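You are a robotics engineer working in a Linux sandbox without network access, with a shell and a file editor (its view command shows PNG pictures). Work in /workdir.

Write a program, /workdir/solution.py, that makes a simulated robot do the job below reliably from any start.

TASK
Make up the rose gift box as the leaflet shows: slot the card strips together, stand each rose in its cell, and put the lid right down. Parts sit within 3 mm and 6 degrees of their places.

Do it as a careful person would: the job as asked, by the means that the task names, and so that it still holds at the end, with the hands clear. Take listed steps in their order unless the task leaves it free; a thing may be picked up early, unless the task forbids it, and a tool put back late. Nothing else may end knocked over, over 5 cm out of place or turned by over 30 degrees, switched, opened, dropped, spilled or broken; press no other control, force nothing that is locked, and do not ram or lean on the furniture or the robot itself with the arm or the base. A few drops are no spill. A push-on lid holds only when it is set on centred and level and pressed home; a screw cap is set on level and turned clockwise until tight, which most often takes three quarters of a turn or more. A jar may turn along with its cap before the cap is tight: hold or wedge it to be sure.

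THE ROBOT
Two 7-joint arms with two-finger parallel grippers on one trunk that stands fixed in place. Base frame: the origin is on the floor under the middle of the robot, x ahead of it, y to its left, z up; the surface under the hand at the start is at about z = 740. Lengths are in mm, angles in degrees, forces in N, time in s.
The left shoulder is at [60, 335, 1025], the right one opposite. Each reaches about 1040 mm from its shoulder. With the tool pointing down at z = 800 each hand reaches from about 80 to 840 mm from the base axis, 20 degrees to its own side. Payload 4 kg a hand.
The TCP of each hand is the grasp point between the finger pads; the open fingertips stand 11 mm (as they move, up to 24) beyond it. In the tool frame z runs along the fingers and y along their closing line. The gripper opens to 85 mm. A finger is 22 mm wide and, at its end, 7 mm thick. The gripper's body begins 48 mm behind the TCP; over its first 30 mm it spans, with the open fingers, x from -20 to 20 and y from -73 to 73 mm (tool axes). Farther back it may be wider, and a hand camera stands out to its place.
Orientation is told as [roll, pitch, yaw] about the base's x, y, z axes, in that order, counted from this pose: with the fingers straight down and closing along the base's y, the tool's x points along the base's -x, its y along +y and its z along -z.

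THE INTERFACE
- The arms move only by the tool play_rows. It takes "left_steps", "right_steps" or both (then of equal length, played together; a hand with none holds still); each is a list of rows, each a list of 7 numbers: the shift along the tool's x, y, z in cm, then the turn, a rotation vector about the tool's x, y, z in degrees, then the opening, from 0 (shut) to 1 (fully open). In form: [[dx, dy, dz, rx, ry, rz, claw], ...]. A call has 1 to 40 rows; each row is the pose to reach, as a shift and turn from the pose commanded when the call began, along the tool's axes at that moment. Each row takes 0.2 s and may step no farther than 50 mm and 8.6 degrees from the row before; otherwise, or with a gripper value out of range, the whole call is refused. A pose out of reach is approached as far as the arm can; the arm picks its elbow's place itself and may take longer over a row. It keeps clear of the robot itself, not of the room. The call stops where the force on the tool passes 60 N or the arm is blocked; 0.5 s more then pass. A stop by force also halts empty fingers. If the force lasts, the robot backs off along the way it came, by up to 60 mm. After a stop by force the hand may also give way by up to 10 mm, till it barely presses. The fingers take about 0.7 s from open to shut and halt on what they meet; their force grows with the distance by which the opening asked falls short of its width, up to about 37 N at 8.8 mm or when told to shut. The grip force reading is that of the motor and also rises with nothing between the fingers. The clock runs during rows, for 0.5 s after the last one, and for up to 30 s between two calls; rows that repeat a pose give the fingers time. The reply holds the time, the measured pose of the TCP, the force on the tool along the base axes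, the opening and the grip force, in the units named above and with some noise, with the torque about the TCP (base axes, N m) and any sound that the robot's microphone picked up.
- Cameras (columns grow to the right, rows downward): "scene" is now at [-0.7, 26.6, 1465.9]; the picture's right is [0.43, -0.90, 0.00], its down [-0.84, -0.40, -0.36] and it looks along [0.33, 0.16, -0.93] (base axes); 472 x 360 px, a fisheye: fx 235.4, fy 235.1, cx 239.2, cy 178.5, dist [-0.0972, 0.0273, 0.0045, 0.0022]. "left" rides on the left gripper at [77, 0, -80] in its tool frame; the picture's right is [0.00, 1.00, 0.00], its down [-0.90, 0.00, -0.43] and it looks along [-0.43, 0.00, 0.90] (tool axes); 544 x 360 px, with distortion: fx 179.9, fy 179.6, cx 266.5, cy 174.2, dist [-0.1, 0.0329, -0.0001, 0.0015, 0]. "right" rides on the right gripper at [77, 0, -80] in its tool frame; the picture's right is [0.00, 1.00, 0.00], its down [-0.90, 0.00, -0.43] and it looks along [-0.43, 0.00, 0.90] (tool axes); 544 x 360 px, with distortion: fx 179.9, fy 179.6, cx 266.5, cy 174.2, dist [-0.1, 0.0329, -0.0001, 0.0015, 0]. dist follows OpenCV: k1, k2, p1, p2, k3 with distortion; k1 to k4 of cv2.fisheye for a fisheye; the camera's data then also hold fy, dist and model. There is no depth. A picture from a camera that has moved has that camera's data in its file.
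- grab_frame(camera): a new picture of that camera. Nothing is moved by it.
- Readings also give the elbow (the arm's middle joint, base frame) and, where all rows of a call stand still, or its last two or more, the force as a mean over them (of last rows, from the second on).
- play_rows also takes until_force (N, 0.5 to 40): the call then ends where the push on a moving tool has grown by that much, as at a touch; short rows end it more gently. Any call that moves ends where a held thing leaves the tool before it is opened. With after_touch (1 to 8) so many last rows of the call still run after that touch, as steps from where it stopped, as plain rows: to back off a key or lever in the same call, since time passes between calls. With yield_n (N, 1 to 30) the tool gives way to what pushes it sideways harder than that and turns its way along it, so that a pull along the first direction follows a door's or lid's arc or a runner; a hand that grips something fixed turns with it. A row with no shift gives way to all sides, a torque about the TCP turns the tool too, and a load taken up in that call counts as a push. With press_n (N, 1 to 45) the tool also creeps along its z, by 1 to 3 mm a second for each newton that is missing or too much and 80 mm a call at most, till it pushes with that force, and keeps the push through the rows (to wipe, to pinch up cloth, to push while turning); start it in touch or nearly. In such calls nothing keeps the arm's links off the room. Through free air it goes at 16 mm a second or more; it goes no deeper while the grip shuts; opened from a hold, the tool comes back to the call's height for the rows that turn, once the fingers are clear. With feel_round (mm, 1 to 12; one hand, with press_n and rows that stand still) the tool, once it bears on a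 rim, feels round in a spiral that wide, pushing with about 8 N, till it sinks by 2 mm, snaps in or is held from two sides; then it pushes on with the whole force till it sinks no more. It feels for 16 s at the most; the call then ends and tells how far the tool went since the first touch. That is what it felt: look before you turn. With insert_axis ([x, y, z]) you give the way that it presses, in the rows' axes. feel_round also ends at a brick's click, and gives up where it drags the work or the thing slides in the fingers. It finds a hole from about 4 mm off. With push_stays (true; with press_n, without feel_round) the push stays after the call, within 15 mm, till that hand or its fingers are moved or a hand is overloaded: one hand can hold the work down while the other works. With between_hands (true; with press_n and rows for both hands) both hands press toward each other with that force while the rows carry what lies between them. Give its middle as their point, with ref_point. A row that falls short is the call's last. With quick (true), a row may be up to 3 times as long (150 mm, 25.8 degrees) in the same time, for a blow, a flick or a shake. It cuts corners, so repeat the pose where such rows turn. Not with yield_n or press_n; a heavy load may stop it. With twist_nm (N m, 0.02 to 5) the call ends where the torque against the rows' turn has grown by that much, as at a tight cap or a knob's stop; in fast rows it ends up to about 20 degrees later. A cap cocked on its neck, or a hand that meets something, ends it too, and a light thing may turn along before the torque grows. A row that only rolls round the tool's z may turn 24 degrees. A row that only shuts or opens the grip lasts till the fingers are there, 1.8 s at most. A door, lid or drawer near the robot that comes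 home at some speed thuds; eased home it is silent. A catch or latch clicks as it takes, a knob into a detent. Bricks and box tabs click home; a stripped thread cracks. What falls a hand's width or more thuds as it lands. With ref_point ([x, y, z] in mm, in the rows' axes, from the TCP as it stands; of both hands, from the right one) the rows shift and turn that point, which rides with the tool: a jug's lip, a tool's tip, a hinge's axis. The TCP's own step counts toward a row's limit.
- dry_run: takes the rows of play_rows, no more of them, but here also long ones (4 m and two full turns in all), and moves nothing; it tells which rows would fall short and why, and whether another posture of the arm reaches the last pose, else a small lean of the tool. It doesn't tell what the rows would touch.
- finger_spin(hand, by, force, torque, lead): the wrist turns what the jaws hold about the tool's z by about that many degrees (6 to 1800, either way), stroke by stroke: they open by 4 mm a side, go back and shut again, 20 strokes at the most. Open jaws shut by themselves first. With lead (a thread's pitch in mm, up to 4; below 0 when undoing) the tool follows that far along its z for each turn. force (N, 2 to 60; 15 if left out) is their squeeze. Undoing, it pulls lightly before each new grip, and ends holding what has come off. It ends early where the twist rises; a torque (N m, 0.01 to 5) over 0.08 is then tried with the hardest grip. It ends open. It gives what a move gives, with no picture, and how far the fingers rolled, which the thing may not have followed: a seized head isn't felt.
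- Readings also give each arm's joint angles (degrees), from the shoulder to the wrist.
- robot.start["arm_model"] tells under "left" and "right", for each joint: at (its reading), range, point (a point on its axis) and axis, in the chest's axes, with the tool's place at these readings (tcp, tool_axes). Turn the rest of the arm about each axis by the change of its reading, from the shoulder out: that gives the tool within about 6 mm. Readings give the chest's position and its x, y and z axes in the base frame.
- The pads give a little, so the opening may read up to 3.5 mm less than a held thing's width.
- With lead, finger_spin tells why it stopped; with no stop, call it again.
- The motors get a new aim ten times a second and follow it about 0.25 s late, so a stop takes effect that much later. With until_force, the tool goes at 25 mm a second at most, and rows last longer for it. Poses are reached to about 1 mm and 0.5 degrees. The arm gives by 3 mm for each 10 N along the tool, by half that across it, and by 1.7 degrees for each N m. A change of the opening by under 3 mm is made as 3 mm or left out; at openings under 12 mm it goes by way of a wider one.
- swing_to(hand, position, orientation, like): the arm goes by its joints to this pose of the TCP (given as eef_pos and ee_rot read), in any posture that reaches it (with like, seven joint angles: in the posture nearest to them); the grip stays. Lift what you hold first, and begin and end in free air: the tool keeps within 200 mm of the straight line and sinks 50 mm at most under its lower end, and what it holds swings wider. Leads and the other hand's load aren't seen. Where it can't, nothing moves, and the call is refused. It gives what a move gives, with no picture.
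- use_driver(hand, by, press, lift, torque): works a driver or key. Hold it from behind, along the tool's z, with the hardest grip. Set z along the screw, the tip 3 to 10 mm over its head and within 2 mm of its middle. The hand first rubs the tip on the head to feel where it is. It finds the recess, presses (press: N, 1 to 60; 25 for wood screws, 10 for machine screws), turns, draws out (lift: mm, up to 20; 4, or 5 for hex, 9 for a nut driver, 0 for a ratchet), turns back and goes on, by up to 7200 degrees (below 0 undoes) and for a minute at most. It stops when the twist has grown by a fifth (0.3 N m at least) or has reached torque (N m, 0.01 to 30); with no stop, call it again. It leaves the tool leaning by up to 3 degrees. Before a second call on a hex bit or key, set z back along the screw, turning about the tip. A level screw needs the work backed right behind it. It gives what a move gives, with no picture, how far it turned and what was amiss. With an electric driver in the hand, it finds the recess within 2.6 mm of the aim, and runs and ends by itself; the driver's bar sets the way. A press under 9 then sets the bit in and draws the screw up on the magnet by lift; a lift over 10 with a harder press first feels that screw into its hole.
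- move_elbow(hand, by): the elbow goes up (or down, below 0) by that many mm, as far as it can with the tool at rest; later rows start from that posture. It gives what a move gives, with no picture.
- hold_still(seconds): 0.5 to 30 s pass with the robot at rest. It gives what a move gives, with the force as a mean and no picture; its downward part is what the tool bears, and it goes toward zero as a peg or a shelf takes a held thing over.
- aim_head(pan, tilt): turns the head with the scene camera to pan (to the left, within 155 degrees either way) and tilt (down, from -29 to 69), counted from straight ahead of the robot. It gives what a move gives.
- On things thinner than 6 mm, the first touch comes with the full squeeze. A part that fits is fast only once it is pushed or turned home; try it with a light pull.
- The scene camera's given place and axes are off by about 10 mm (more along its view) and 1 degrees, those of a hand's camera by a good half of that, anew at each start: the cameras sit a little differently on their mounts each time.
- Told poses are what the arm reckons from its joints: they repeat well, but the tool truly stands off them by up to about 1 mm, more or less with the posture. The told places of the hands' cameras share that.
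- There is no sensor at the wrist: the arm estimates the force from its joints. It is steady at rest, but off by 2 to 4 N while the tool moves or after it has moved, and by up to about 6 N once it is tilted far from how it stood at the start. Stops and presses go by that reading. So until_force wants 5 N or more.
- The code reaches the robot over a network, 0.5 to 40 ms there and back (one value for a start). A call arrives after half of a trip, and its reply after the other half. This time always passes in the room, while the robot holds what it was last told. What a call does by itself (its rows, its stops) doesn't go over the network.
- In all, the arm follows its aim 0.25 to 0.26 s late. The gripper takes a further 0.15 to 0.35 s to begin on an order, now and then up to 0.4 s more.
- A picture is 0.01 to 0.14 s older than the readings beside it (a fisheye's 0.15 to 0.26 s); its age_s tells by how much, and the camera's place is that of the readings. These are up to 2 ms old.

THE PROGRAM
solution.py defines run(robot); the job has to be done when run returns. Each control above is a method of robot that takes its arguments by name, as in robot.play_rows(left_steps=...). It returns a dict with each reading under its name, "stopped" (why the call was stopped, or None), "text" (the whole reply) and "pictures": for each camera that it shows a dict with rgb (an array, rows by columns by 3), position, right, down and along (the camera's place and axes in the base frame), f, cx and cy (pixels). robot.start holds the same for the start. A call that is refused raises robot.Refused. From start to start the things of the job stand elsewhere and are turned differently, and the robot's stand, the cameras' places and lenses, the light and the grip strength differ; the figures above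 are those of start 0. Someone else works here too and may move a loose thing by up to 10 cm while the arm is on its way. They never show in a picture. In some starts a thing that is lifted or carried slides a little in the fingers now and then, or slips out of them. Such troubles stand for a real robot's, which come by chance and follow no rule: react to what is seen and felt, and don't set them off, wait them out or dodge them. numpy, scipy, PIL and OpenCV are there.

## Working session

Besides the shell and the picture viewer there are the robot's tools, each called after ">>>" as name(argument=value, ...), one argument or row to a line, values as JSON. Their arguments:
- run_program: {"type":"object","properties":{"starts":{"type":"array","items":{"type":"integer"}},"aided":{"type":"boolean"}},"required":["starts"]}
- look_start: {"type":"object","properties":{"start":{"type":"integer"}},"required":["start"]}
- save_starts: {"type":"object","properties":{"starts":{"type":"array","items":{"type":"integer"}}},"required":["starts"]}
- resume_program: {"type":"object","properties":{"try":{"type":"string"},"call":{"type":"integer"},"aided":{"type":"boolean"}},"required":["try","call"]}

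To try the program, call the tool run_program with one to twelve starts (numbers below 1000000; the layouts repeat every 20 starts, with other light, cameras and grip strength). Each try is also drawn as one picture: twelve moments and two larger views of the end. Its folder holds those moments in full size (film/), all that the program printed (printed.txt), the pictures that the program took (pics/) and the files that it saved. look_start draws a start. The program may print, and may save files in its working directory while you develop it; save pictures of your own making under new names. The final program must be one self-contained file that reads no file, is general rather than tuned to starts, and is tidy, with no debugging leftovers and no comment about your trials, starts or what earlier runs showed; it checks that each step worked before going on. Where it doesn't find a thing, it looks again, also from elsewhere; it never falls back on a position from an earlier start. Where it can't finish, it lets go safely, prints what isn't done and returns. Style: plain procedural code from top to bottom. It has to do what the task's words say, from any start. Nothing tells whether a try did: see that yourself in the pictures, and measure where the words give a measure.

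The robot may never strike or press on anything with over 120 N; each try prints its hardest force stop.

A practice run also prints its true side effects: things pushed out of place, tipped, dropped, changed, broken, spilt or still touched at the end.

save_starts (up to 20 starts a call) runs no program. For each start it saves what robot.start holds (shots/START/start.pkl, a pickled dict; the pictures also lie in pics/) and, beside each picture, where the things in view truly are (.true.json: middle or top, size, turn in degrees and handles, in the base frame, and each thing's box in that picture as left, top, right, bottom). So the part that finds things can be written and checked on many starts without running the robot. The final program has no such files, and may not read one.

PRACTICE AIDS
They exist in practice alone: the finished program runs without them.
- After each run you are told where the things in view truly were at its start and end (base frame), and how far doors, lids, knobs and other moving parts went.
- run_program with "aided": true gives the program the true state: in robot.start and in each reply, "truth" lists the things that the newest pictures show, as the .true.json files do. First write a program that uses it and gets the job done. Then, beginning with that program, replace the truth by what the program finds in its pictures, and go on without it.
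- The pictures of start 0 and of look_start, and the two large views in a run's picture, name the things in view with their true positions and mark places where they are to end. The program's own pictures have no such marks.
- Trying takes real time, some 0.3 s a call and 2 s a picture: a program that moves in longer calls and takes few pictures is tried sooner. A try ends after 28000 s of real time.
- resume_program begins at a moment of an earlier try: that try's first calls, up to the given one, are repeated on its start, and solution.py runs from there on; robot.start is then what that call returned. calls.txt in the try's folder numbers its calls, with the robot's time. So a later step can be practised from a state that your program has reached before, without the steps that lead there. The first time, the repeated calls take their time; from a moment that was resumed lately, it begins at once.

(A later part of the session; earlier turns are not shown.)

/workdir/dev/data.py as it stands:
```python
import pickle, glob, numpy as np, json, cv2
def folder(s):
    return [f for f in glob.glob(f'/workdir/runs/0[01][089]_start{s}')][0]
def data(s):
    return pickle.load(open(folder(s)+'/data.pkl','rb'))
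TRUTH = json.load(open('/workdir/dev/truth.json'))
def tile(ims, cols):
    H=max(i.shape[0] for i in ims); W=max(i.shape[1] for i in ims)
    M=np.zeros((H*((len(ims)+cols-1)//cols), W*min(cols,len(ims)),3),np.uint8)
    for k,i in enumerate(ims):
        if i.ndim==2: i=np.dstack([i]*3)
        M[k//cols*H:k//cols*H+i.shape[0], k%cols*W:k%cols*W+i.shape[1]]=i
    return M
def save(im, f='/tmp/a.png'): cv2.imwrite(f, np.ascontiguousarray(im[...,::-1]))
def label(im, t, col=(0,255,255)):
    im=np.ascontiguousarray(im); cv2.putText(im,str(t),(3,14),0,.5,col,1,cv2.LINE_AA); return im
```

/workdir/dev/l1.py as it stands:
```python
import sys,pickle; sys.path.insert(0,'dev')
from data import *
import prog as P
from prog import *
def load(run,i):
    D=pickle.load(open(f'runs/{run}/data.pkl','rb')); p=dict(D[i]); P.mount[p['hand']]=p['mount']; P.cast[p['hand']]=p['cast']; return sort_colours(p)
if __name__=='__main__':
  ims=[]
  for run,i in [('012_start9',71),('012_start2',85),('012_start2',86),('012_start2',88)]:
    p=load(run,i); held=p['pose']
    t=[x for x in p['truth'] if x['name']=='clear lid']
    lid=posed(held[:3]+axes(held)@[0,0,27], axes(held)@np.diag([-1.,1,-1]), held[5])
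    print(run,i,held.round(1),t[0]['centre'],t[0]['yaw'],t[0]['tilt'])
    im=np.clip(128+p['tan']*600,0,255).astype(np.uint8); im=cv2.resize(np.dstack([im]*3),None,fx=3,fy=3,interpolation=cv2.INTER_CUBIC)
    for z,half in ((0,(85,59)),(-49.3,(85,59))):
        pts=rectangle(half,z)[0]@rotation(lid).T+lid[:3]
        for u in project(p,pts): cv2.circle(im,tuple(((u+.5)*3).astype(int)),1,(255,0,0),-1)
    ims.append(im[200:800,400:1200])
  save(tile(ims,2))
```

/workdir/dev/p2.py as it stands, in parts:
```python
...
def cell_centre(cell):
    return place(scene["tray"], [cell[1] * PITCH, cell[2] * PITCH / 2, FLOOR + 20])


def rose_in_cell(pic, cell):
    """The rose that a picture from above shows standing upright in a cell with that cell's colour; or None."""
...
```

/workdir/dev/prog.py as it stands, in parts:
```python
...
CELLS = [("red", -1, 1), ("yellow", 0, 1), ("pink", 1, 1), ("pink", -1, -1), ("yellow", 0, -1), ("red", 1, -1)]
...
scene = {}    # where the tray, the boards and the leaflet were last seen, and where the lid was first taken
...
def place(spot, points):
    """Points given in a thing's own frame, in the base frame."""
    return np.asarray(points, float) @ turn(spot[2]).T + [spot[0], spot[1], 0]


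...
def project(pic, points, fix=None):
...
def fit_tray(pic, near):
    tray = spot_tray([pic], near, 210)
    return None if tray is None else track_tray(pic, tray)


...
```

```bash
cd /workdir && for s in 0 3 4 8 10; do echo start $s; grep -B1 HITCH runs/019_start$s/log.txt | grep -v "^--" | sed 's/ F \[[^]]*\]//; s/^ *//; s/, /,/g; s/e \[[^]]*\]//; s/it has slipped.*//' | cut -c1-125 | paste - - ; done
cat > /tmp/c.py <<'E'
import sys; sys.path.insert(0,'dev')
from l1 import *
np.set_printoptions(suppress=True,precision=1)
ls=P.least_squares
def ls2(*a,**k):
    r=ls(*a,**k); global R; R=r; return r
P.least_squares=ls2
ims=[]
for run in sys.argv[1:]:
    D=pickle.load(open(f'runs/{run}/data.pkl','rb'))
    L=open(f'runs/{run}/log.txt').read().split('== fill_cell')[1:]
    import re
    idx=[int(re.search(r'pic (\d+) call',l)[1]) for l in L]
    best=max(idx,key=lambda i:(sum(t['name']=='rolled rose' and t['centre'][2]==764 for t in D[i]['truth']),i))
    for i in [best]:
      p=load(run,i); P.scene.update(p['scene'])
      tr=fit_tray(p,p['scene']['tray']); P.scene['tray']=p['scene']['tray'] if tr is None else tr; out=[]
      for c in CELLS:
        R=None; r=rose_in_cell(p,c); t=min([t for t in p['truth'] if t['name']=='rolled rose'],key=lambda t:np.linalg.norm(t['centre']-cell_centre(c)))
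        out.append('-' if R is None else '%s%s b%.1f m%.1f'%('' if r else 'X',(cell_centre(c)[:2]+R.x[:2]-t['centre'][:2]),R.x[2],np.median(abs(R.fun))))
      print(run[4:],i,' '.join(out))
      u,v=project(p,place(P.scene['tray'],[0,0,770])).astype(int); v=max(v,80)
      b=p['rgb'].copy()
      for n,col in (('pink',(255,0,255)),('red',(255,128,0)),('yellow',(0,255,255)),('green',(0,255,0))): b[p[n]]=col
      ims+=[cv2.resize(x[v-80:v+80,u-110:u+110],None,fx=1.7,fy=1.7) for x in (p['rgb'],b)]
save(tile(ims,4))
E
python3 /tmp/c.py 019_start0 019_start3 019_start8 019_start10
```

```text
start 0
take_strip -> 32	HITCH 90 l [494.9,420.0,866.0,0.0,0.0,81.7] [495.5,420.1,866.2,-0.1,-0.1,81.6] w 0.0 
172 l [456.0,425.4,866.0,0.0,0.0,81.6]  w 2.3  H:short ca[32,0,26] y180 t0	HITCH 173 l [595.0,72.5,866.0,0.0,0.0,144.3] [510.9,285.1,865.3,0.1,-0.1,106.4] w 0.0 
start 3
763 l [659.0,45.2,793.0,0.0,0.0,104.2]  w 41.5  H:short ca[-21,32,36] y105 t0	HITCH 764 l [659.0,45.2,838.0,0.0,0.0,104.2] [659.2,45.2,838.3,-0.1,-0.1,104.1] w 13.9 
start 4
279 l [508.7,-172.9,880.0,0.0,0.0,81.5]  w 42.0  H:rolled r[-1,0,26] y81 t0	HITCH 280 l [678.3,145.1,884.1,0.0,0.0,167.0] [571.1,-55.8,881.9,-0.1,0.2,113.1] w 14.1 
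307 r [539.4,-112.5,860.0,0.0,0.0,-105.1]  w 41.2  H:rolled r[0,0,26] y292 t0	HITCH 308 r [508.7,-172.2,860.0,-0.1,-0.1,-110.1] [509.0,-171.9,860.3,-0.1,0.3,-110.5] w 13.7 
733 l [713.8,116.9,860.0,0.0,0.0,111.6]  w 42.0  H:rolled r[-3,0,28] y33 t0	HITCH 734 l [494.0,-157.4,860.0,0.0,0.1,41.4] [493.9,-157.6,859.7,0.0,0.0,41.2] w 14.1 
start 8
205 r [433.7,-241.7,880.0,0.0,0.0,-116.0]  w 41.1  H:rolled r[0,0,27] y22 t1	HITCH 206 r [564.4,22.4,884.1,0.0,0.0,-123.4] [552.8,-1.2,883.2,0.2,-0.3,-122.8] w 14.3 
471 r [421.1,-287.6,880.0,0.0,0.0,-122.5]  w 42.0  H:rolled r[0,0,26] y304 t0	HITCH 472 r [564.1,22.5,884.1,0.0,0.0,-123.4] [477.3,-165.5,880.8,0.1,-0.4,-122.8] w 14.1 
514 r [415.1,-295.0,860.0,0.0,45.0,-122.5]  w 34.3 	HITCH 515 r [415.1,-295.0,821.5,0.0,45.0,-122.5] [415.3,-294.6,856.2,-0.3,44.9,-122.8] w 14.1 
606 r [563.6,-112.5,860.0,0.0,0.0,-301.2]  w 42.0  H:rolled r[-2,0,15] y86 t125	HITCH 607 r [414.8,-295.4,860.0,0.2,45.0,-122.5] [531.8,-151.4,859.5,0.1,9.6,-262.8] w 13.6 
725 l [610.6,308.2,880.0,-1.9,-7.7,190.0]  w 17.6  H:clear li[-1,0,40] y180 t8	HITCH 726 l [529.9,5.7,906.6,0.0,0.0,11.5] [599.8,265.1,884.3,-2.0,-6.4,164.1] w 0.0 
882 r [509.4,-26.7,860.0,0.0,0.0,-35.6]  w 41.6  H:rolled r[1,0,28] y228 t0	HITCH 883 r [419.7,-287.7,860.0,0.2,0.1,-122.5] [429.7,-258.1,860.3,0.3,0.3,-112.4] w 13.6 
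start 10
137 l [512.3,349.5,866.0,0.0,0.0,91.6]  w 2.4  H:short ca[31,0,25] y180 t0	HITCH 138 l [586.7,19.6,866.0,0.0,0.0,6.2] [545.1,200.4,865.7,0.3,-0.3,53.1] w 0.0 
start0 174 [ 0.3 -1.5] b0.9 m0.3 [ 1.2 -1.4] b0.9 m0.6 X[1.  1.4] b3.1 m1.1 X[ 1.4 -2.9] b3.3 m1.7 - -
start3 171 [-0.1 -0.4] b0.8 m0.3 [ 0.3 -0.5] b0.6 m0.7 X[ 2.9 -3.5] b4.2 m0.9 - - -
start8 256 [-0.2 -1.2] b1.0 m0.4 [ 0.3 -0.3] b0.7 m0.4 [0.5 0.2] b1.8 m0.2 [-1.4 -2.5] b2.7 m0.6 [ 0.2 -1.5] b0.7 m0.4 [ 0.8 -0.5] b1.2 m0.3
start10 172 [ 0.1 -0.6] b0.9 m0.3 [-0.4 -0.3] b1.1 m0.5 X[ 3.3 -1.8] b3.4 m0.7 - - -
```

View /tmp/a.png

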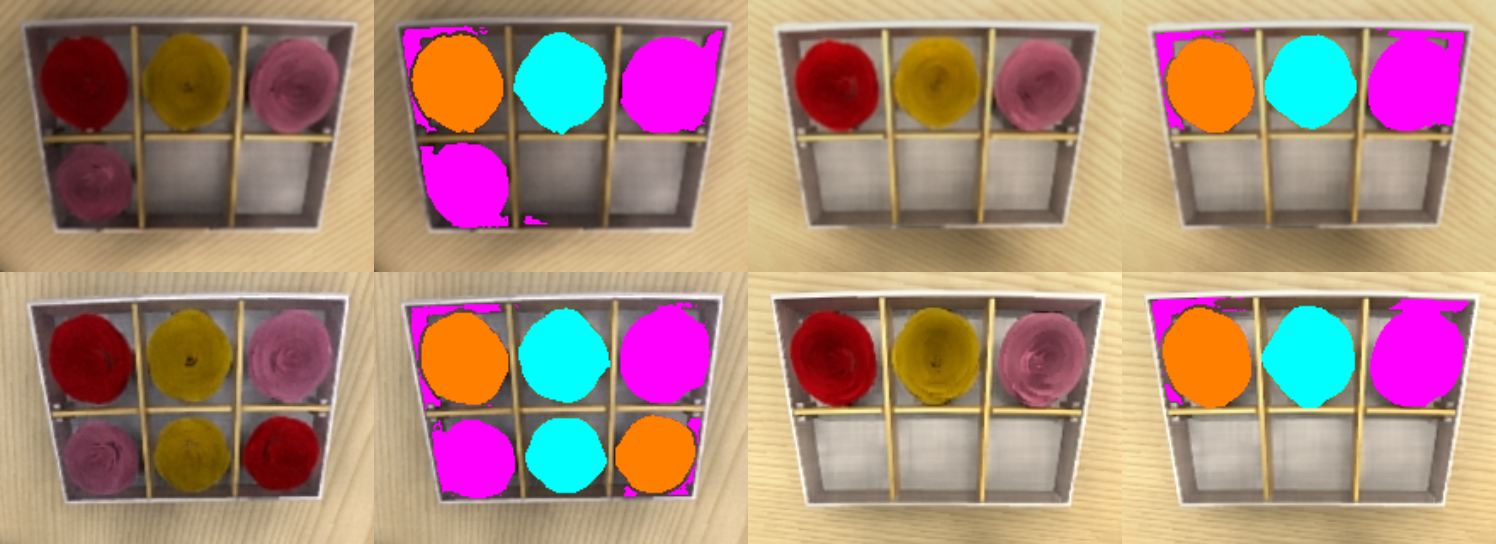

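```bash
cd /workdir && wc dev/p1.py dev/p2.py && cat dev/p2.py
```

```text
  860  5286 38510 dev/p1.py
  473  3144 23331 dev/p2.py
 1333  8430 61841 total


# ---------------------------------------------------------------- the roses

def spot_leaflet(pics):
    """The middle of the leaflet's foot, behind the tray: a line with wood before it and paper beyond it."""
    def pattern(x, y):
        return (x > 3) & (x < 15) & (abs(y) < 205), (x > -15) & (abs(y) < 240) & ((x < -3) | (x < 6) & (abs(y) > 218))

    tray = scene["tray"]
    xs, ys = tray[0] + np.arange(40, 340, 4.), tray[1] + np.arange(-450, 450, 4.)
    wood = np.nan_to_num(table_map(pics, "wood", xs, ys, TABLE), nan=.5)
    return best_match(1 - wood, xs, ys, pattern, 240, range(-30, 31, 2))[0]


def leaflet_gap(points):
    x, y, z = np.moveaxis(local(scene["leaflet"], points), -1, 0)
    return np.maximum(.59 * (z - TABLE) - .81 * x, abs(y) - 215)


def gap(points, roses, tray=True):
    """How far points are from the leaflet, these roses and, if it counts, the tray."""
    return np.min([leaflet_gap(points)] + [box_gap(points, scene["tray"], FLANGE, RIM + 5)] * tray
                  + [np.linalg.norm(points - rose["centre"], axis=-1) - 23 for rose in roses], 0)


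def in_tray(rose):
    return box_gap(rose["centre"], scene["tray"], WALL, 999) < 0


def hand_points(pose, wide):
    """Points all over a hand that is open this wide: fingers, body, camera, cable box and wrist."""
    points = [(x, side * (wide / 2 + out), z) for x in (-11, 0, 11) for side in (-1, 1)
              for out, z in ((0, TIP_ROSE), (7, TIP_ROSE), (9, 8), (15, -8), (26, -25))]
    points += [(x, y, -48) for x in (-20, 20) for y in range(-66, 67, 22)]
    points += [(x, y, -67) for x in (-57, 64, 90) for y in (-15, 15)]
    points += [(x, y, z) for x, y in ((55, 0), (-55, 0), (0, 55), (0, -55)) for z in (-120, -210, -300)]
    return pose[:3] + np.array(points) @ axes(pose).T


def spot_roses(pics):
    """The roses that show on or near their board and the tray, the likeliest first."""
    board, tray = scene["board"][:2], scene["tray"][:2]
    xs, ys = np.arange(200, 1000, 3.), np.arange(board[1] - 420, tray[1] + 300, 3.)
    points = grid(xs, ys, 768)
    radius = np.linalg.norm(grid(*around([0, 0], 42, 3.), 0), axis=-1)
    inner, outer = radius < 17, (radius > 32) & (radius < 42)
    free = leaflet_gap(points) > 8
    afar = np.min([np.linalg.norm(points[..., :2] - centre, axis=-1) for centre in (board, tray)], 0)
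    afar = np.maximum(afar - 260, 0) / 250
    green = np.nan_to_num(table_map(pics, "green", xs, ys, 772))
    roses = []
    for colour in ("red", "yellow", "pink"):
        bloom = np.nan_to_num(table_map(pics, colour, xs, ys, 768))
        score = (ndimage.correlate(np.maximum(bloom, green), inner / inner.sum())
                 - ndimage.correlate(bloom, outer / outer.sum()) - afar)
        score *= free & (ndimage.correlate(bloom, (radius < 23) / (radius < 23).sum()) > .2)
        for _ in range(2):
            at = np.unravel_index(score.argmax(), score.shape)
            distance = np.linalg.norm(points - points[at], axis=-1)
            if score[at] > .5:
                roses.append({"colour": colour, "centre": points[at].copy(), "score": score[at],
                              "green": green[distance < 30].sum() * 9})
            score[distance < 36] = 0
    return sorted(roses, key=lambda rose: -rose["score"])


def rose_outline(pic, colour, centre):
    """The planes through the camera that touch a rose's outline, and those that touch its green base."""
    origin, frame = camera(pic)
    sight = (centre - origin) / np.linalg.norm(centre - origin)
    right = np.cross(sight, frame[:, 1])
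    right /= np.linalg.norm(right)
    up = np.cross(sight, right)
    flat = grid(*around([0, 0], 48, .5), 0)
    patch = flat @ [right, up, sight]
    pixels = project(pic, centre + patch)
    parts, count = ndimage.label(ndimage.binary_opening(sample(pic[colour], pixels) > .5, iterations=4))
    votes = np.bincount(parts[np.linalg.norm(flat, axis=-1) < 25], minlength=count + 2)[1:]
    if votes.max() < 400:
        return None
    bloom = ndimage.binary_fill_holes(parts == votes.argmax() + 1)
    parts, count = ndimage.label(ndimage.binary_opening(sample(pic["green"], pixels) > .5, iterations=2))
    votes = np.bincount(parts[ndimage.binary_dilation(bloom, iterations=8)], minlength=count + 2)[1:]
    green = (parts == votes.argmax() + 1) & (votes.max() > 30)
    hidden = ndimage.binary_dilation(sample(pic["hidden"], pixels, 1) > 0)
    ways = np.array([turn(angle)[:, 0] for angle in range(0, 360, 15)]) @ [right, up, sight]

    def planes(mask):
        if not mask.any():
            return np.zeros((0, 3))
        touch = (patch[mask] @ ways.T).argmax(0)
        edge = centre + patch[mask][touch] - origin
        normals = ways - sight * ((edge * ways).sum(1) / (edge @ sight))[:, None]
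        return (normals / np.linalg.norm(normals, axis=1, keepdims=True))[~hidden[mask][touch]]

    return {"origin": origin, "sight": sight, "outline": planes(bloom | green), "base": planes(green),
            "green": green.sum() / 4}


def rose_errors(outlines, centre, axis, blur):
    errors = [[blur]]
    for seen in outlines:
        offset, facing = centre - seen["origin"], seen["sight"] @ axis
        errors.append(seen["outline"] @ offset + extent(ROSE, seen["outline"] @ axis) + blur)
        margin = seen["base"] @ offset + extent(BASE, seen["base"] @ axis) + blur
        errors.append(np.where((seen["base"] @ axis < -.5) | (facing > .1), margin, np.minimum(margin, 0)))
        if len(margin) == 0:
            errors.append(np.full(24, 12 * max(0., facing + .6)))
    return np.concatenate(errors)


def fit_rose(pics, colour, centre):
    """A rose's middle and axis from its outlines in two pictures; None where no rose shows."""
    outlines = [rose_outline(pic, colour, centre) for pic in pics]
    if not all(seen and len(seen["outline"]) > 12 for seen in outlines):
        return None
    normals = np.concatenate([seen["outline"] for seen in outlines])
    reach = np.concatenate([seen["outline"] @ seen["origin"] for seen in outlines])
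    upright = outlines[0]["green"] < 20
    guesses = []
    for tilt, yaw in [(0, 0)] if upright else [(t, y) for t in (25, 65, 90, 135, 175) for y in range(0, 360, 20)]:
        axis = rotation([0, 0, 0, 0, tilt, yaw])[:, 2]
        middle = np.linalg.lstsq(normals, reach - extent(ROSE, normals @ axis), rcond=None)[0]
        guesses.append((np.log1p(rose_errors(outlines, middle, axis, 0) ** 2 / 4).sum(), np.r_[middle, axis, 0]))

    def errors(x):
        size = np.linalg.norm(x[3:6])
        return np.r_[rose_errors(outlines, x[:3], x[3:6] / size, x[6]), size - 1, 1000 * upright * x[3:5]]

    guesses.sort(key=lambda guess: guess[0])
    fit = min((least_squares(errors, x, loss="cauchy") for _, x in guesses[:3]), key=lambda fit: fit.cost)
    axis = fit.x[3:6] / np.linalg.norm(fit.x[3:6])
    if np.median(abs(fit.fun)) > 1.2 or not TABLE + 14 < fit.x[2] < RIM + 30:
        return None
    return {"colour": colour, "centre": fit.x[:3], "axis": axis, "tilt": np.degrees(np.arccos(axis[2]))}


def study_rose(hand, colour, centre, twist=110):
    """Looks at a rose from straight above and from aslant."""
    yaw = wrist_yaw(hand, centre, twist)
    pics = [look_from(hand, view(hand, centre, 165, yaw, 0)), look_from(hand, view(hand, centre, 190, yaw, 33))]
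    return fit_rose(pics, colour, centre)


def cell_centre(cell):
    return place(scene["tray"], [cell[1] * PITCH, cell[2] * PITCH / 2, FLOOR + 20])


def rose_in_cell(pic, cell):
    """The rose that a picture from above shows standing upright in a cell with that cell's colour; or None."""
    centre = cell_centre(cell)
    seen = rose_outline(pic, cell[0], centre)
    if seen is None or len(seen["outline"]) < 20 or seen["green"] > 20:
        return None
    normals = seen["outline"]
    margins = normals @ (centre - seen["origin"]) + extent(ROSE, normals[:, 2])
    fit = least_squares(lambda x: margins + normals[:, :2] @ x[:2] + x[2], np.zeros(3), loss="soft_l1", f_scale=.5)
    if abs(fit.x[:2]).max() > 7 or abs(fit.x[2] - .8) > 2 or np.median(abs(fit.fun)) > .8:
        return None
    return {"colour": cell[0], "centre": centre + [*fit.x[:2], 0], "axis": np.array([0, 0, 1]), "tilt": 0}


def hand_for(point):
    """The right hand serves all that it reaches with its fingers straight down."""
    pose = np.r_[point[:2], 800, 0, 0, 0]
    return "right" if stretch("right", pose) < max(REACH, stretch("left", pose)) else "left"


def turned_tilt(rose, grasp, pitch):
    """A held rose's tilt once the hand is at this pitch."""
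    axis = axes([0, 0, 0, grasp[3], pitch, 0]) @ axes(grasp).T @ rose["axis"]
    return np.degrees(np.arccos(np.clip(axis[2], -1, 1)))


def best_pitch(rose, grasp):
    """The pitch at which a held rose is put down so that it rests nearest to upright, and its tilt at rest."""
    pitches = np.arange(-20, 46)
    tilts = np.array([turned_tilt(rose, grasp, pitch) for pitch in pitches])
    for rest, slack in ((0, 20), (66, 16), (134, 10)):
        best = abs(tilts - rest).argmin() if rest < rose["tilt"] - 20 else None
        if best is not None and abs(tilts[best] - rest) < slack:
            return pitches[best], rest
    return grasp[4], rose["tilt"]


def plan_grasp(hand, rose, others):
    """The grasp that has room for the hand and, for a fallen rose, lets it be turned up farthest."""
    centre, upright, inside = rose["centre"], rose["tilt"] < 20, bool(in_tray(rose))
    options = []
    for twist in range(25, 336, 5 if upright else 10):
        for pitch in [0] if upright else [0, -20, 25, 45]:
            pose = np.array([0, 0, 0, 0, pitch, wrist_yaw(hand, centre, twist)])
            pose[:3] = centre - axes(pose)[:, 2] * (TIP_ROSE + (3 if upright else -10))
            pose = within_reach(hand, pose, centre)
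            points = hand_points(pose, 56)
            ground = np.where(box_gap(points, scene["board"], BOARD_HALF, 999) < 8, BOARD, TABLE)
            lift = max(0, ((RIM - 1.5 if inside else ground) + 2.5 - points[:, 2]).max())
            pose = raised(pose, lift)
            room = min(gap(hand_points(backed(pose, back), 56), others, not inside).min() for back in (0, 15, 30, 45))
            cost = 8 * max(0, 8 - room) + max(0, 20 - room) / 2 + abs(twist - 130) / 60
            cost += 2 * lift + abs(pose[3]) + abs(pose[4]) / 10 + 50 * (not -28 < pose[4] < 50)
            if not upright:
                cost += best_pitch(rose, pose)[1] / 4 + 40 * abs(axes(pose)[:, 1] @ rose["axis"])
            options.append((cost, pose))
    return min(options, key=lambda option: option[0])[1]


def take_rose(hand, rose, others):
    """Grips a rose and lifts it. Gives the grasp as it was made."""
    if not take(hand, plan_grasp(hand, rose, others), 56, 14, 34 if rose["tilt"] < 100 else 21, 52):
        raise Hitch("the fingers didn't get hold of it")
    return taken[hand]["pose"]


def holding(rose, grasp, centre, angles):
    """The pose with these angles that has a held rose's middle at centre."""
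    pose = np.r_[0, 0, 0, angles]
    pose[:3] = centre - axes(pose) @ ((rose["centre"] - grasp[:3]) @ axes(grasp) * [1, 0, 1])
    return pose


def put_on_board(hand, rose, grasp, others, next_hand):
    """Puts a held rose on a free place of the board, as near to upright as it gets. Gives that place."""
    pitch, rest = best_pitch(rose, grasp)
    tilt = turned_tilt(rose, grasp, pitch)
    z = BOARD + max(20, extent(ROSE, -np.cos(np.radians(tilt)))) + 1.5
    centres = place(scene["board"], grid(np.arange(-90, 91, 15), np.arange(-75, 76, 15), z).reshape(-1, 3))
    options = []
    for centre, free in zip(centres, gap(centres, others)):
        edge = -box_gap(centre, scene["board"], BOARD_HALF, 999)
        cost = 2 * max(0, 45 - free) + max(0, 90 - free) / 4 + max(0, 65 - edge) / (2 if rest else 8)
        cost += max(0, np.linalg.norm((centre - shoulder(next_hand))[:2]) - 680) / 2
        for twist in range(70, 291, 20):
            pose = holding(rose, grasp, centre, [grasp[3], pitch, wrist_yaw(hand, centre, twist)])
            poses = [pose] + [np.r_[pose[:3], 0, other, pose[5]] for other in (-20, 45) if rest]
            room = min(gap(hand_points(other, 56), others).min() for other in poses)
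            effort = max(0, max(strain(hand, other) for other in poses) + 15)
            options.append((cost + 4 * max(0, 15 - room) + effort + abs(twist - 130) / 60, centre, pose))
    _, centre, pose = min(options, key=lambda option: option[0])
    pose = raised(pose, max(0, BOARD + 2 - hand_points(pose, 56)[:, 2].min()))
    set_down(hand, pose, 56, 860)
    return centre


def put_in_cell(hand, rose, grasp, cell):
    """Stands a held rose in its cell, with the fingers across the cell's corners and just above its walls."""
    find_tray(hand, 45, 215)
    centre = cell_centre(cell)
    yaw = nearest(scene["tray"][2] + 45, aim[hand][5], 90)
    pose = within_reach(hand, holding(rose, grasp, centre, [grasp[3], grasp[4], yaw]), centre - [0, 0, 20])
    set_down(hand, raised(pose, max(1, RIM + 1.5 - hand_points(pose, 48)[:, 2].min())), 49, 830)
    placings.append(cell)


def bring_rose(cell, centre, others):
    """Takes a rose to its cell, by way of the board where it has to be turned up or handed on."""
    hand, last_hand = hand_for(centre), hand_for(cell_centre(cell))
    for _ in range(9):
        rose = study_rose(hand, cell[0], centre)
        if rose is None:
            raise Hitch("it doesn't show from close by")
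        grasp = take_rose(hand, rose, others)
        if hand == last_hand and rose["tilt"] < 20 and abs(grasp[3:5]).max() < 6 and not in_tray(rose):
            return put_in_cell(hand, rose, grasp, cell)
        next_hand = last_hand if best_pitch(rose, grasp)[1] < 20 else "right"
        centre = put_on_board(hand, rose, grasp, others, next_hand)
        if in_tray(rose):
            return
        hand = next_hand


def fill_cell(attempt, count):
    """Takes one step toward having a rose in each cell up to this one. Tells whether that is seen to be so."""
    pic = find_tray(hand_for(scene["tray"]), 90, 175, 5)
    done, good = [], []
    for cell in CELLS:
        rose = rose_in_cell(pic, cell)
        if rose is None:
            continue
        if np.linalg.norm(rose["centre"] - cell_centre(cell)) > (2 if placings.count(cell) < 3 else 2.8):
            hand = hand_for(cell_centre(cell))
            others = [other for other in spot_roses([pic]) if np.linalg.norm(other["centre"] - rose["centre"]) > 20]
            put_in_cell(hand, rose, take_rose(hand, rose, others), cell)
            return False
        done.append(cell)
        good.append(rose)

    def loose(roses):
        return [rose for rose in roses if all(np.linalg.norm(rose["centre"] - other["centre"]) > 20 for other in good)]

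    empty = [cell for cell in CELLS[:count + 1] if cell not in done]
    if not empty and not any(in_tray(rose) for rose in loose(spot_roses([pic]))):
        return True
    x, y = scene["board"][:2] + SHIFTS[attempt // 2 % 3]
    places = [(x, y - 130), (x, y + 130)] + [scene["tray"][:2] + [-40, aside] for aside in (-60, 100) if attempt]
    roses = loose(spot_roses([pic] + overview("right", places)))
    wanted = [rose for rose in roses if in_tray(rose)] or [rose for rose in roses if rose["colour"] == empty[0][0]]
    if not wanted:
        raise Hitch("it isn't to be seen")
    wanted.sort(key=lambda rose: rose["green"] / 1000 - rose["score"])
    rose = wanted[attempt // 3 % len(wanted)]
    cell = next(cell for cell in empty + CELLS if cell[0] == rose["colour"])
    bring_rose(cell, rose["centre"], good + [other for other in roses if other is not rose])
    return False


def survey_table(attempt):
    """Finds the roses' board and the leaflet. Tells whether they showed."""
    pics = overview("right", np.array([(520, -380), (520, -180), (520, 20)]) + SHIFTS[attempt % 3])
    scene["board"], scene["leaflet"] = spot_board(pics, -1), spot_leaflet(pics)
    return len(spot_roses(pics)) >= 3


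# ---------------------------------------------------------------- the lid

def spot_lid(pics, near, half, z):
    """The lid's rough spot, from the cross that its ribbon and bow make."""
    def pattern(x, y):
        out = np.minimum(np.maximum(abs(x) - 7, abs(y) - 59), np.maximum(abs(x) - 32, abs(y) - 11))
        return out < -1, (out > 4) & (out < 16) & (abs(y) < 55)

    xs, ys = around(near, half, 3.)
    spot, score = best_match(np.nan_to_num(table_map(pics, "purple", xs, ys, z + 3)), xs, ys, pattern, 75)
    return spot if score > .55 else None


def ribbon_edges(eye):
    """The ribbon's edges that show from eye, in the lid's own frame: points, ways along and ways out."""
    edges = []
    for side in (-1, 1):
        end, outside = side * RIBBON_LONG, side * eye[1] - RIBBON_LONG
        for across in (-1, 1):
            x, out = across * RIBBON_WIDE, [across, 0, 0]
            edges += [([x, side * y, 0], [0, 1, 0], out) for y in range(24, 56, 3)]
            edges += [([x, end, -z], [0, 0, 1], out) for z in range(6, 40, 3) if outside > 20]
        edges += [([x, end, -RIBBON_DROP], [1, 0, 0], [0, 0, -1]) for x in (-3, -1, 1, 3) if outside > 20]
        edges += [([x, end, 0], [1, 0, 0], [0, side, 0]) for x in (-3, -1, 1, 3) if outside < -12]
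    return [np.array(part, float) for part in zip(*edges)]


def lid_marks(pic, lid, reach):
    """Marks on the ribbon's edges and on the outline of the lid's top, which tints the wood behind it."""
    frame = rotation(lid)
    eye = (camera(pic)[0] - lid[:3]) @ frame
    points, along, out = rectangle(LID_TOP, 0)
    shows = (((eye - points) * out).sum(1) < 0) & (abs(points[:, 0]) > 12)
    marks = []
    for image, (points, along, out) in ((np.minimum(pic["tan"], .02), ribbon_edges(eye)),
                                        (np.maximum(pic["tan"], 0), (points[shows], along[shows], out[shows]))):
        pixel, normal, strength = seek(pic, image, points @ frame.T + lid[:3], along @ frame.T, out @ frame.T, reach)
        marks.append(np.c_[points, pixel, normal][strength > .015])
    return marks


def fit_lid(pics, lid, trust=(.01, .01, .01, .03, .03, .01)):
    """The pose of the middle of the lid's top, from a rough one with this trust in its parts; or None."""
    start = lid
    for reach in (10, 6, 3, 2):
        marks = [lid_marks(pic, lid, reach) for pic in pics]
        if min(len(ribbon) for ribbon, _ in marks) < 20:
            return None
        marks = [np.concatenate(found) for found in marks]

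        def errors(x):
            return np.concatenate([misfit(pic, found, found[:, :3] @ rotation(x).T + x[:3])
                                   for pic, found in zip(pics, marks)] + [(x - start) * trust])

        fit = settle(errors, lid, reach)
        lid = fit.x
    return lid if np.median(abs(fit.fun)) < .6 else None


def study_lid(spot):
    """Looks at the lid along its ribbon and across it. Gives its pose, or None."""
    top = np.r_[spot[:2], 800]
    along = nearest(spot[2] + 90, wrist_yaw("left", spot, 110), 180)
    across = easy_yaw("left", spot, spot[2])
    pics = [look_from("left", view("left", top, 215, along, 42)), look_from("left", view("left", top, 185, across))]
    for z in (798, 812, 826):
        spot = spot_lid(pics[1:], top, 120, z)
        lid = None if spot is None else fit_lid(pics, np.r_[spot[:2], z, 0, 0, nearest(spot[2], across, 180)])
        if lid is not None:
            return lid
    return None


def find_lid(attempt):
    """Looks for the lid from high above and then from close by. Gives its pose."""
    places = np.array([(580, 330), (580, scene["tray"][1] + 60)]) + SHIFTS[attempt % 3]
    spot = spot_lid(overview("left", places), [600, 220], 420, 800)
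    lid = None if spot is None else study_lid(spot)
    if lid is None:
        raise Hitch("it isn't to be seen")
    return lid


def take_lid(lid):
    """Grips the lid by the knot of its bow and lifts it."""
    if not take("left", backed(lid, TIP_SHUT + 3), 36, 0, 8, 26):
        raise Hitch("the fingers didn't get hold of it")
    scene.setdefault("lid", taken["left"]["pose"])


def lower_lid(lid):
    """Carries the lid, taken at this pose, over the tray and lowers it as far as it goes."""
    tray, grasp = scene["tray"], taken["left"]["pose"]
    offset, frame = (lid[:3] - grasp[:3]) @ axes(grasp), axes(grasp).T @ rotation(lid)
    pic = look_from("left", view("left", place(tray, [0, 0, RIM]), 240, easy_yaw("left", tray, tray[2])))
    tracked = track_tray(pic, tray)
    if tracked is None or abs(tracked - tray).max() > 3:
        find_tray("right", 0)
        tray = scene["tray"]
        pic = look_from("left", view("left", place(tray, [0, 0, RIM]), 240, easy_yaw("left", tray, tray[2])))
    held = pic["pose"]
    lid = fit_lid([pic], posed(held[:3] + axes(held) @ offset, axes(held) @ frame, held[5]))
    if lid is not None:
        offset, frame = (lid[:3] - held[:3]) @ axes(held), axes(held).T @ rotation(lid)
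    yaw = nearest(tray[2], held[5], 180)
    tool = turn(yaw) @ frame.T
    pose = posed(place(tray, [0, 0, FLOOR + LID_HIGH]) - tool @ offset, tool * [-1, 1, -1], yaw)
    move("left", raised(pose, 60))
    move("left", raised(pose, 45), 5, hold=1)
    if feel("left", raised(pose, -3), 2) > 12:
        raise Hitch("it doesn't go down")
    release("left", 36)


def lid_is_down(lid, within):
    x, y, z = local(scene["tray"], lid[:3])
    square = max(abs(nearest(lid[5] - scene["tray"][2], 0, 180)), abs(lid[3]), abs(lid[4])) < 4
    return square and np.hypot(x, y) < within and abs(z - FLOOR - LID_HIGH) < 4


def close_box(attempt):
    """Puts the lid on; after a mishap it clears the tray and sees to the roses first. Tells whether it is down."""
    within = 2.2 if attempt < 3 else 3
    if "lid" in scene:
        lid = find_lid(attempt)
        if lid_is_down(lid, within):
            return True
        if np.linalg.norm(lid[:2] - scene["tray"][:2]) < 175:
            take_lid(lid)
            set_down("left", scene["lid"], 36, 910)
        if not persist("the roses", 8, fill_cell, len(CELLS) - 1):
            return False
    find_tray("left", 0)
    lid = find_lid(attempt)
    take_lid(lid)
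    lower_lid(lid)
    lid = study_lid(scene["tray"])
    return lid is not None and lid_is_down(lid, within)


# ---------------------------------------------------------------- the job

def run(the_robot):
    global robot
    robot = the_robot
    now.update(robot.start)
    for hand in SIDE:
        aim[hand], mount[hand], opening[hand] = np.zeros(6), np.zeros(6), 85.
        aim[hand] = measured(hand)
    steps = [("finding the tray for the left hand", 4, calibrate, "left")]
    steps += [(f"card strip {count + 1}", 6, slot_strip, count) for count in range(len(SLOTS))]
    steps += [("finding the tray for the right hand", 4, calibrate, "right"), ("finding the roses", 3, survey_table)]
    steps += [(f"rose {count + 1} ({cell[0]})", 12, fill_cell, count) for count, cell in enumerate(CELLS)]
    steps += [("the lid", 6, close_box)]
    while steps and persist(*steps[0]):
        steps.pop(0)
    if not persist("clearing the hands", 3, lambda attempt: True):
        steps.append(("clearing the hands",))
    print("Not done: " + ", ".join(step[0] for step in steps) if steps else "The gift box is made up.")
```

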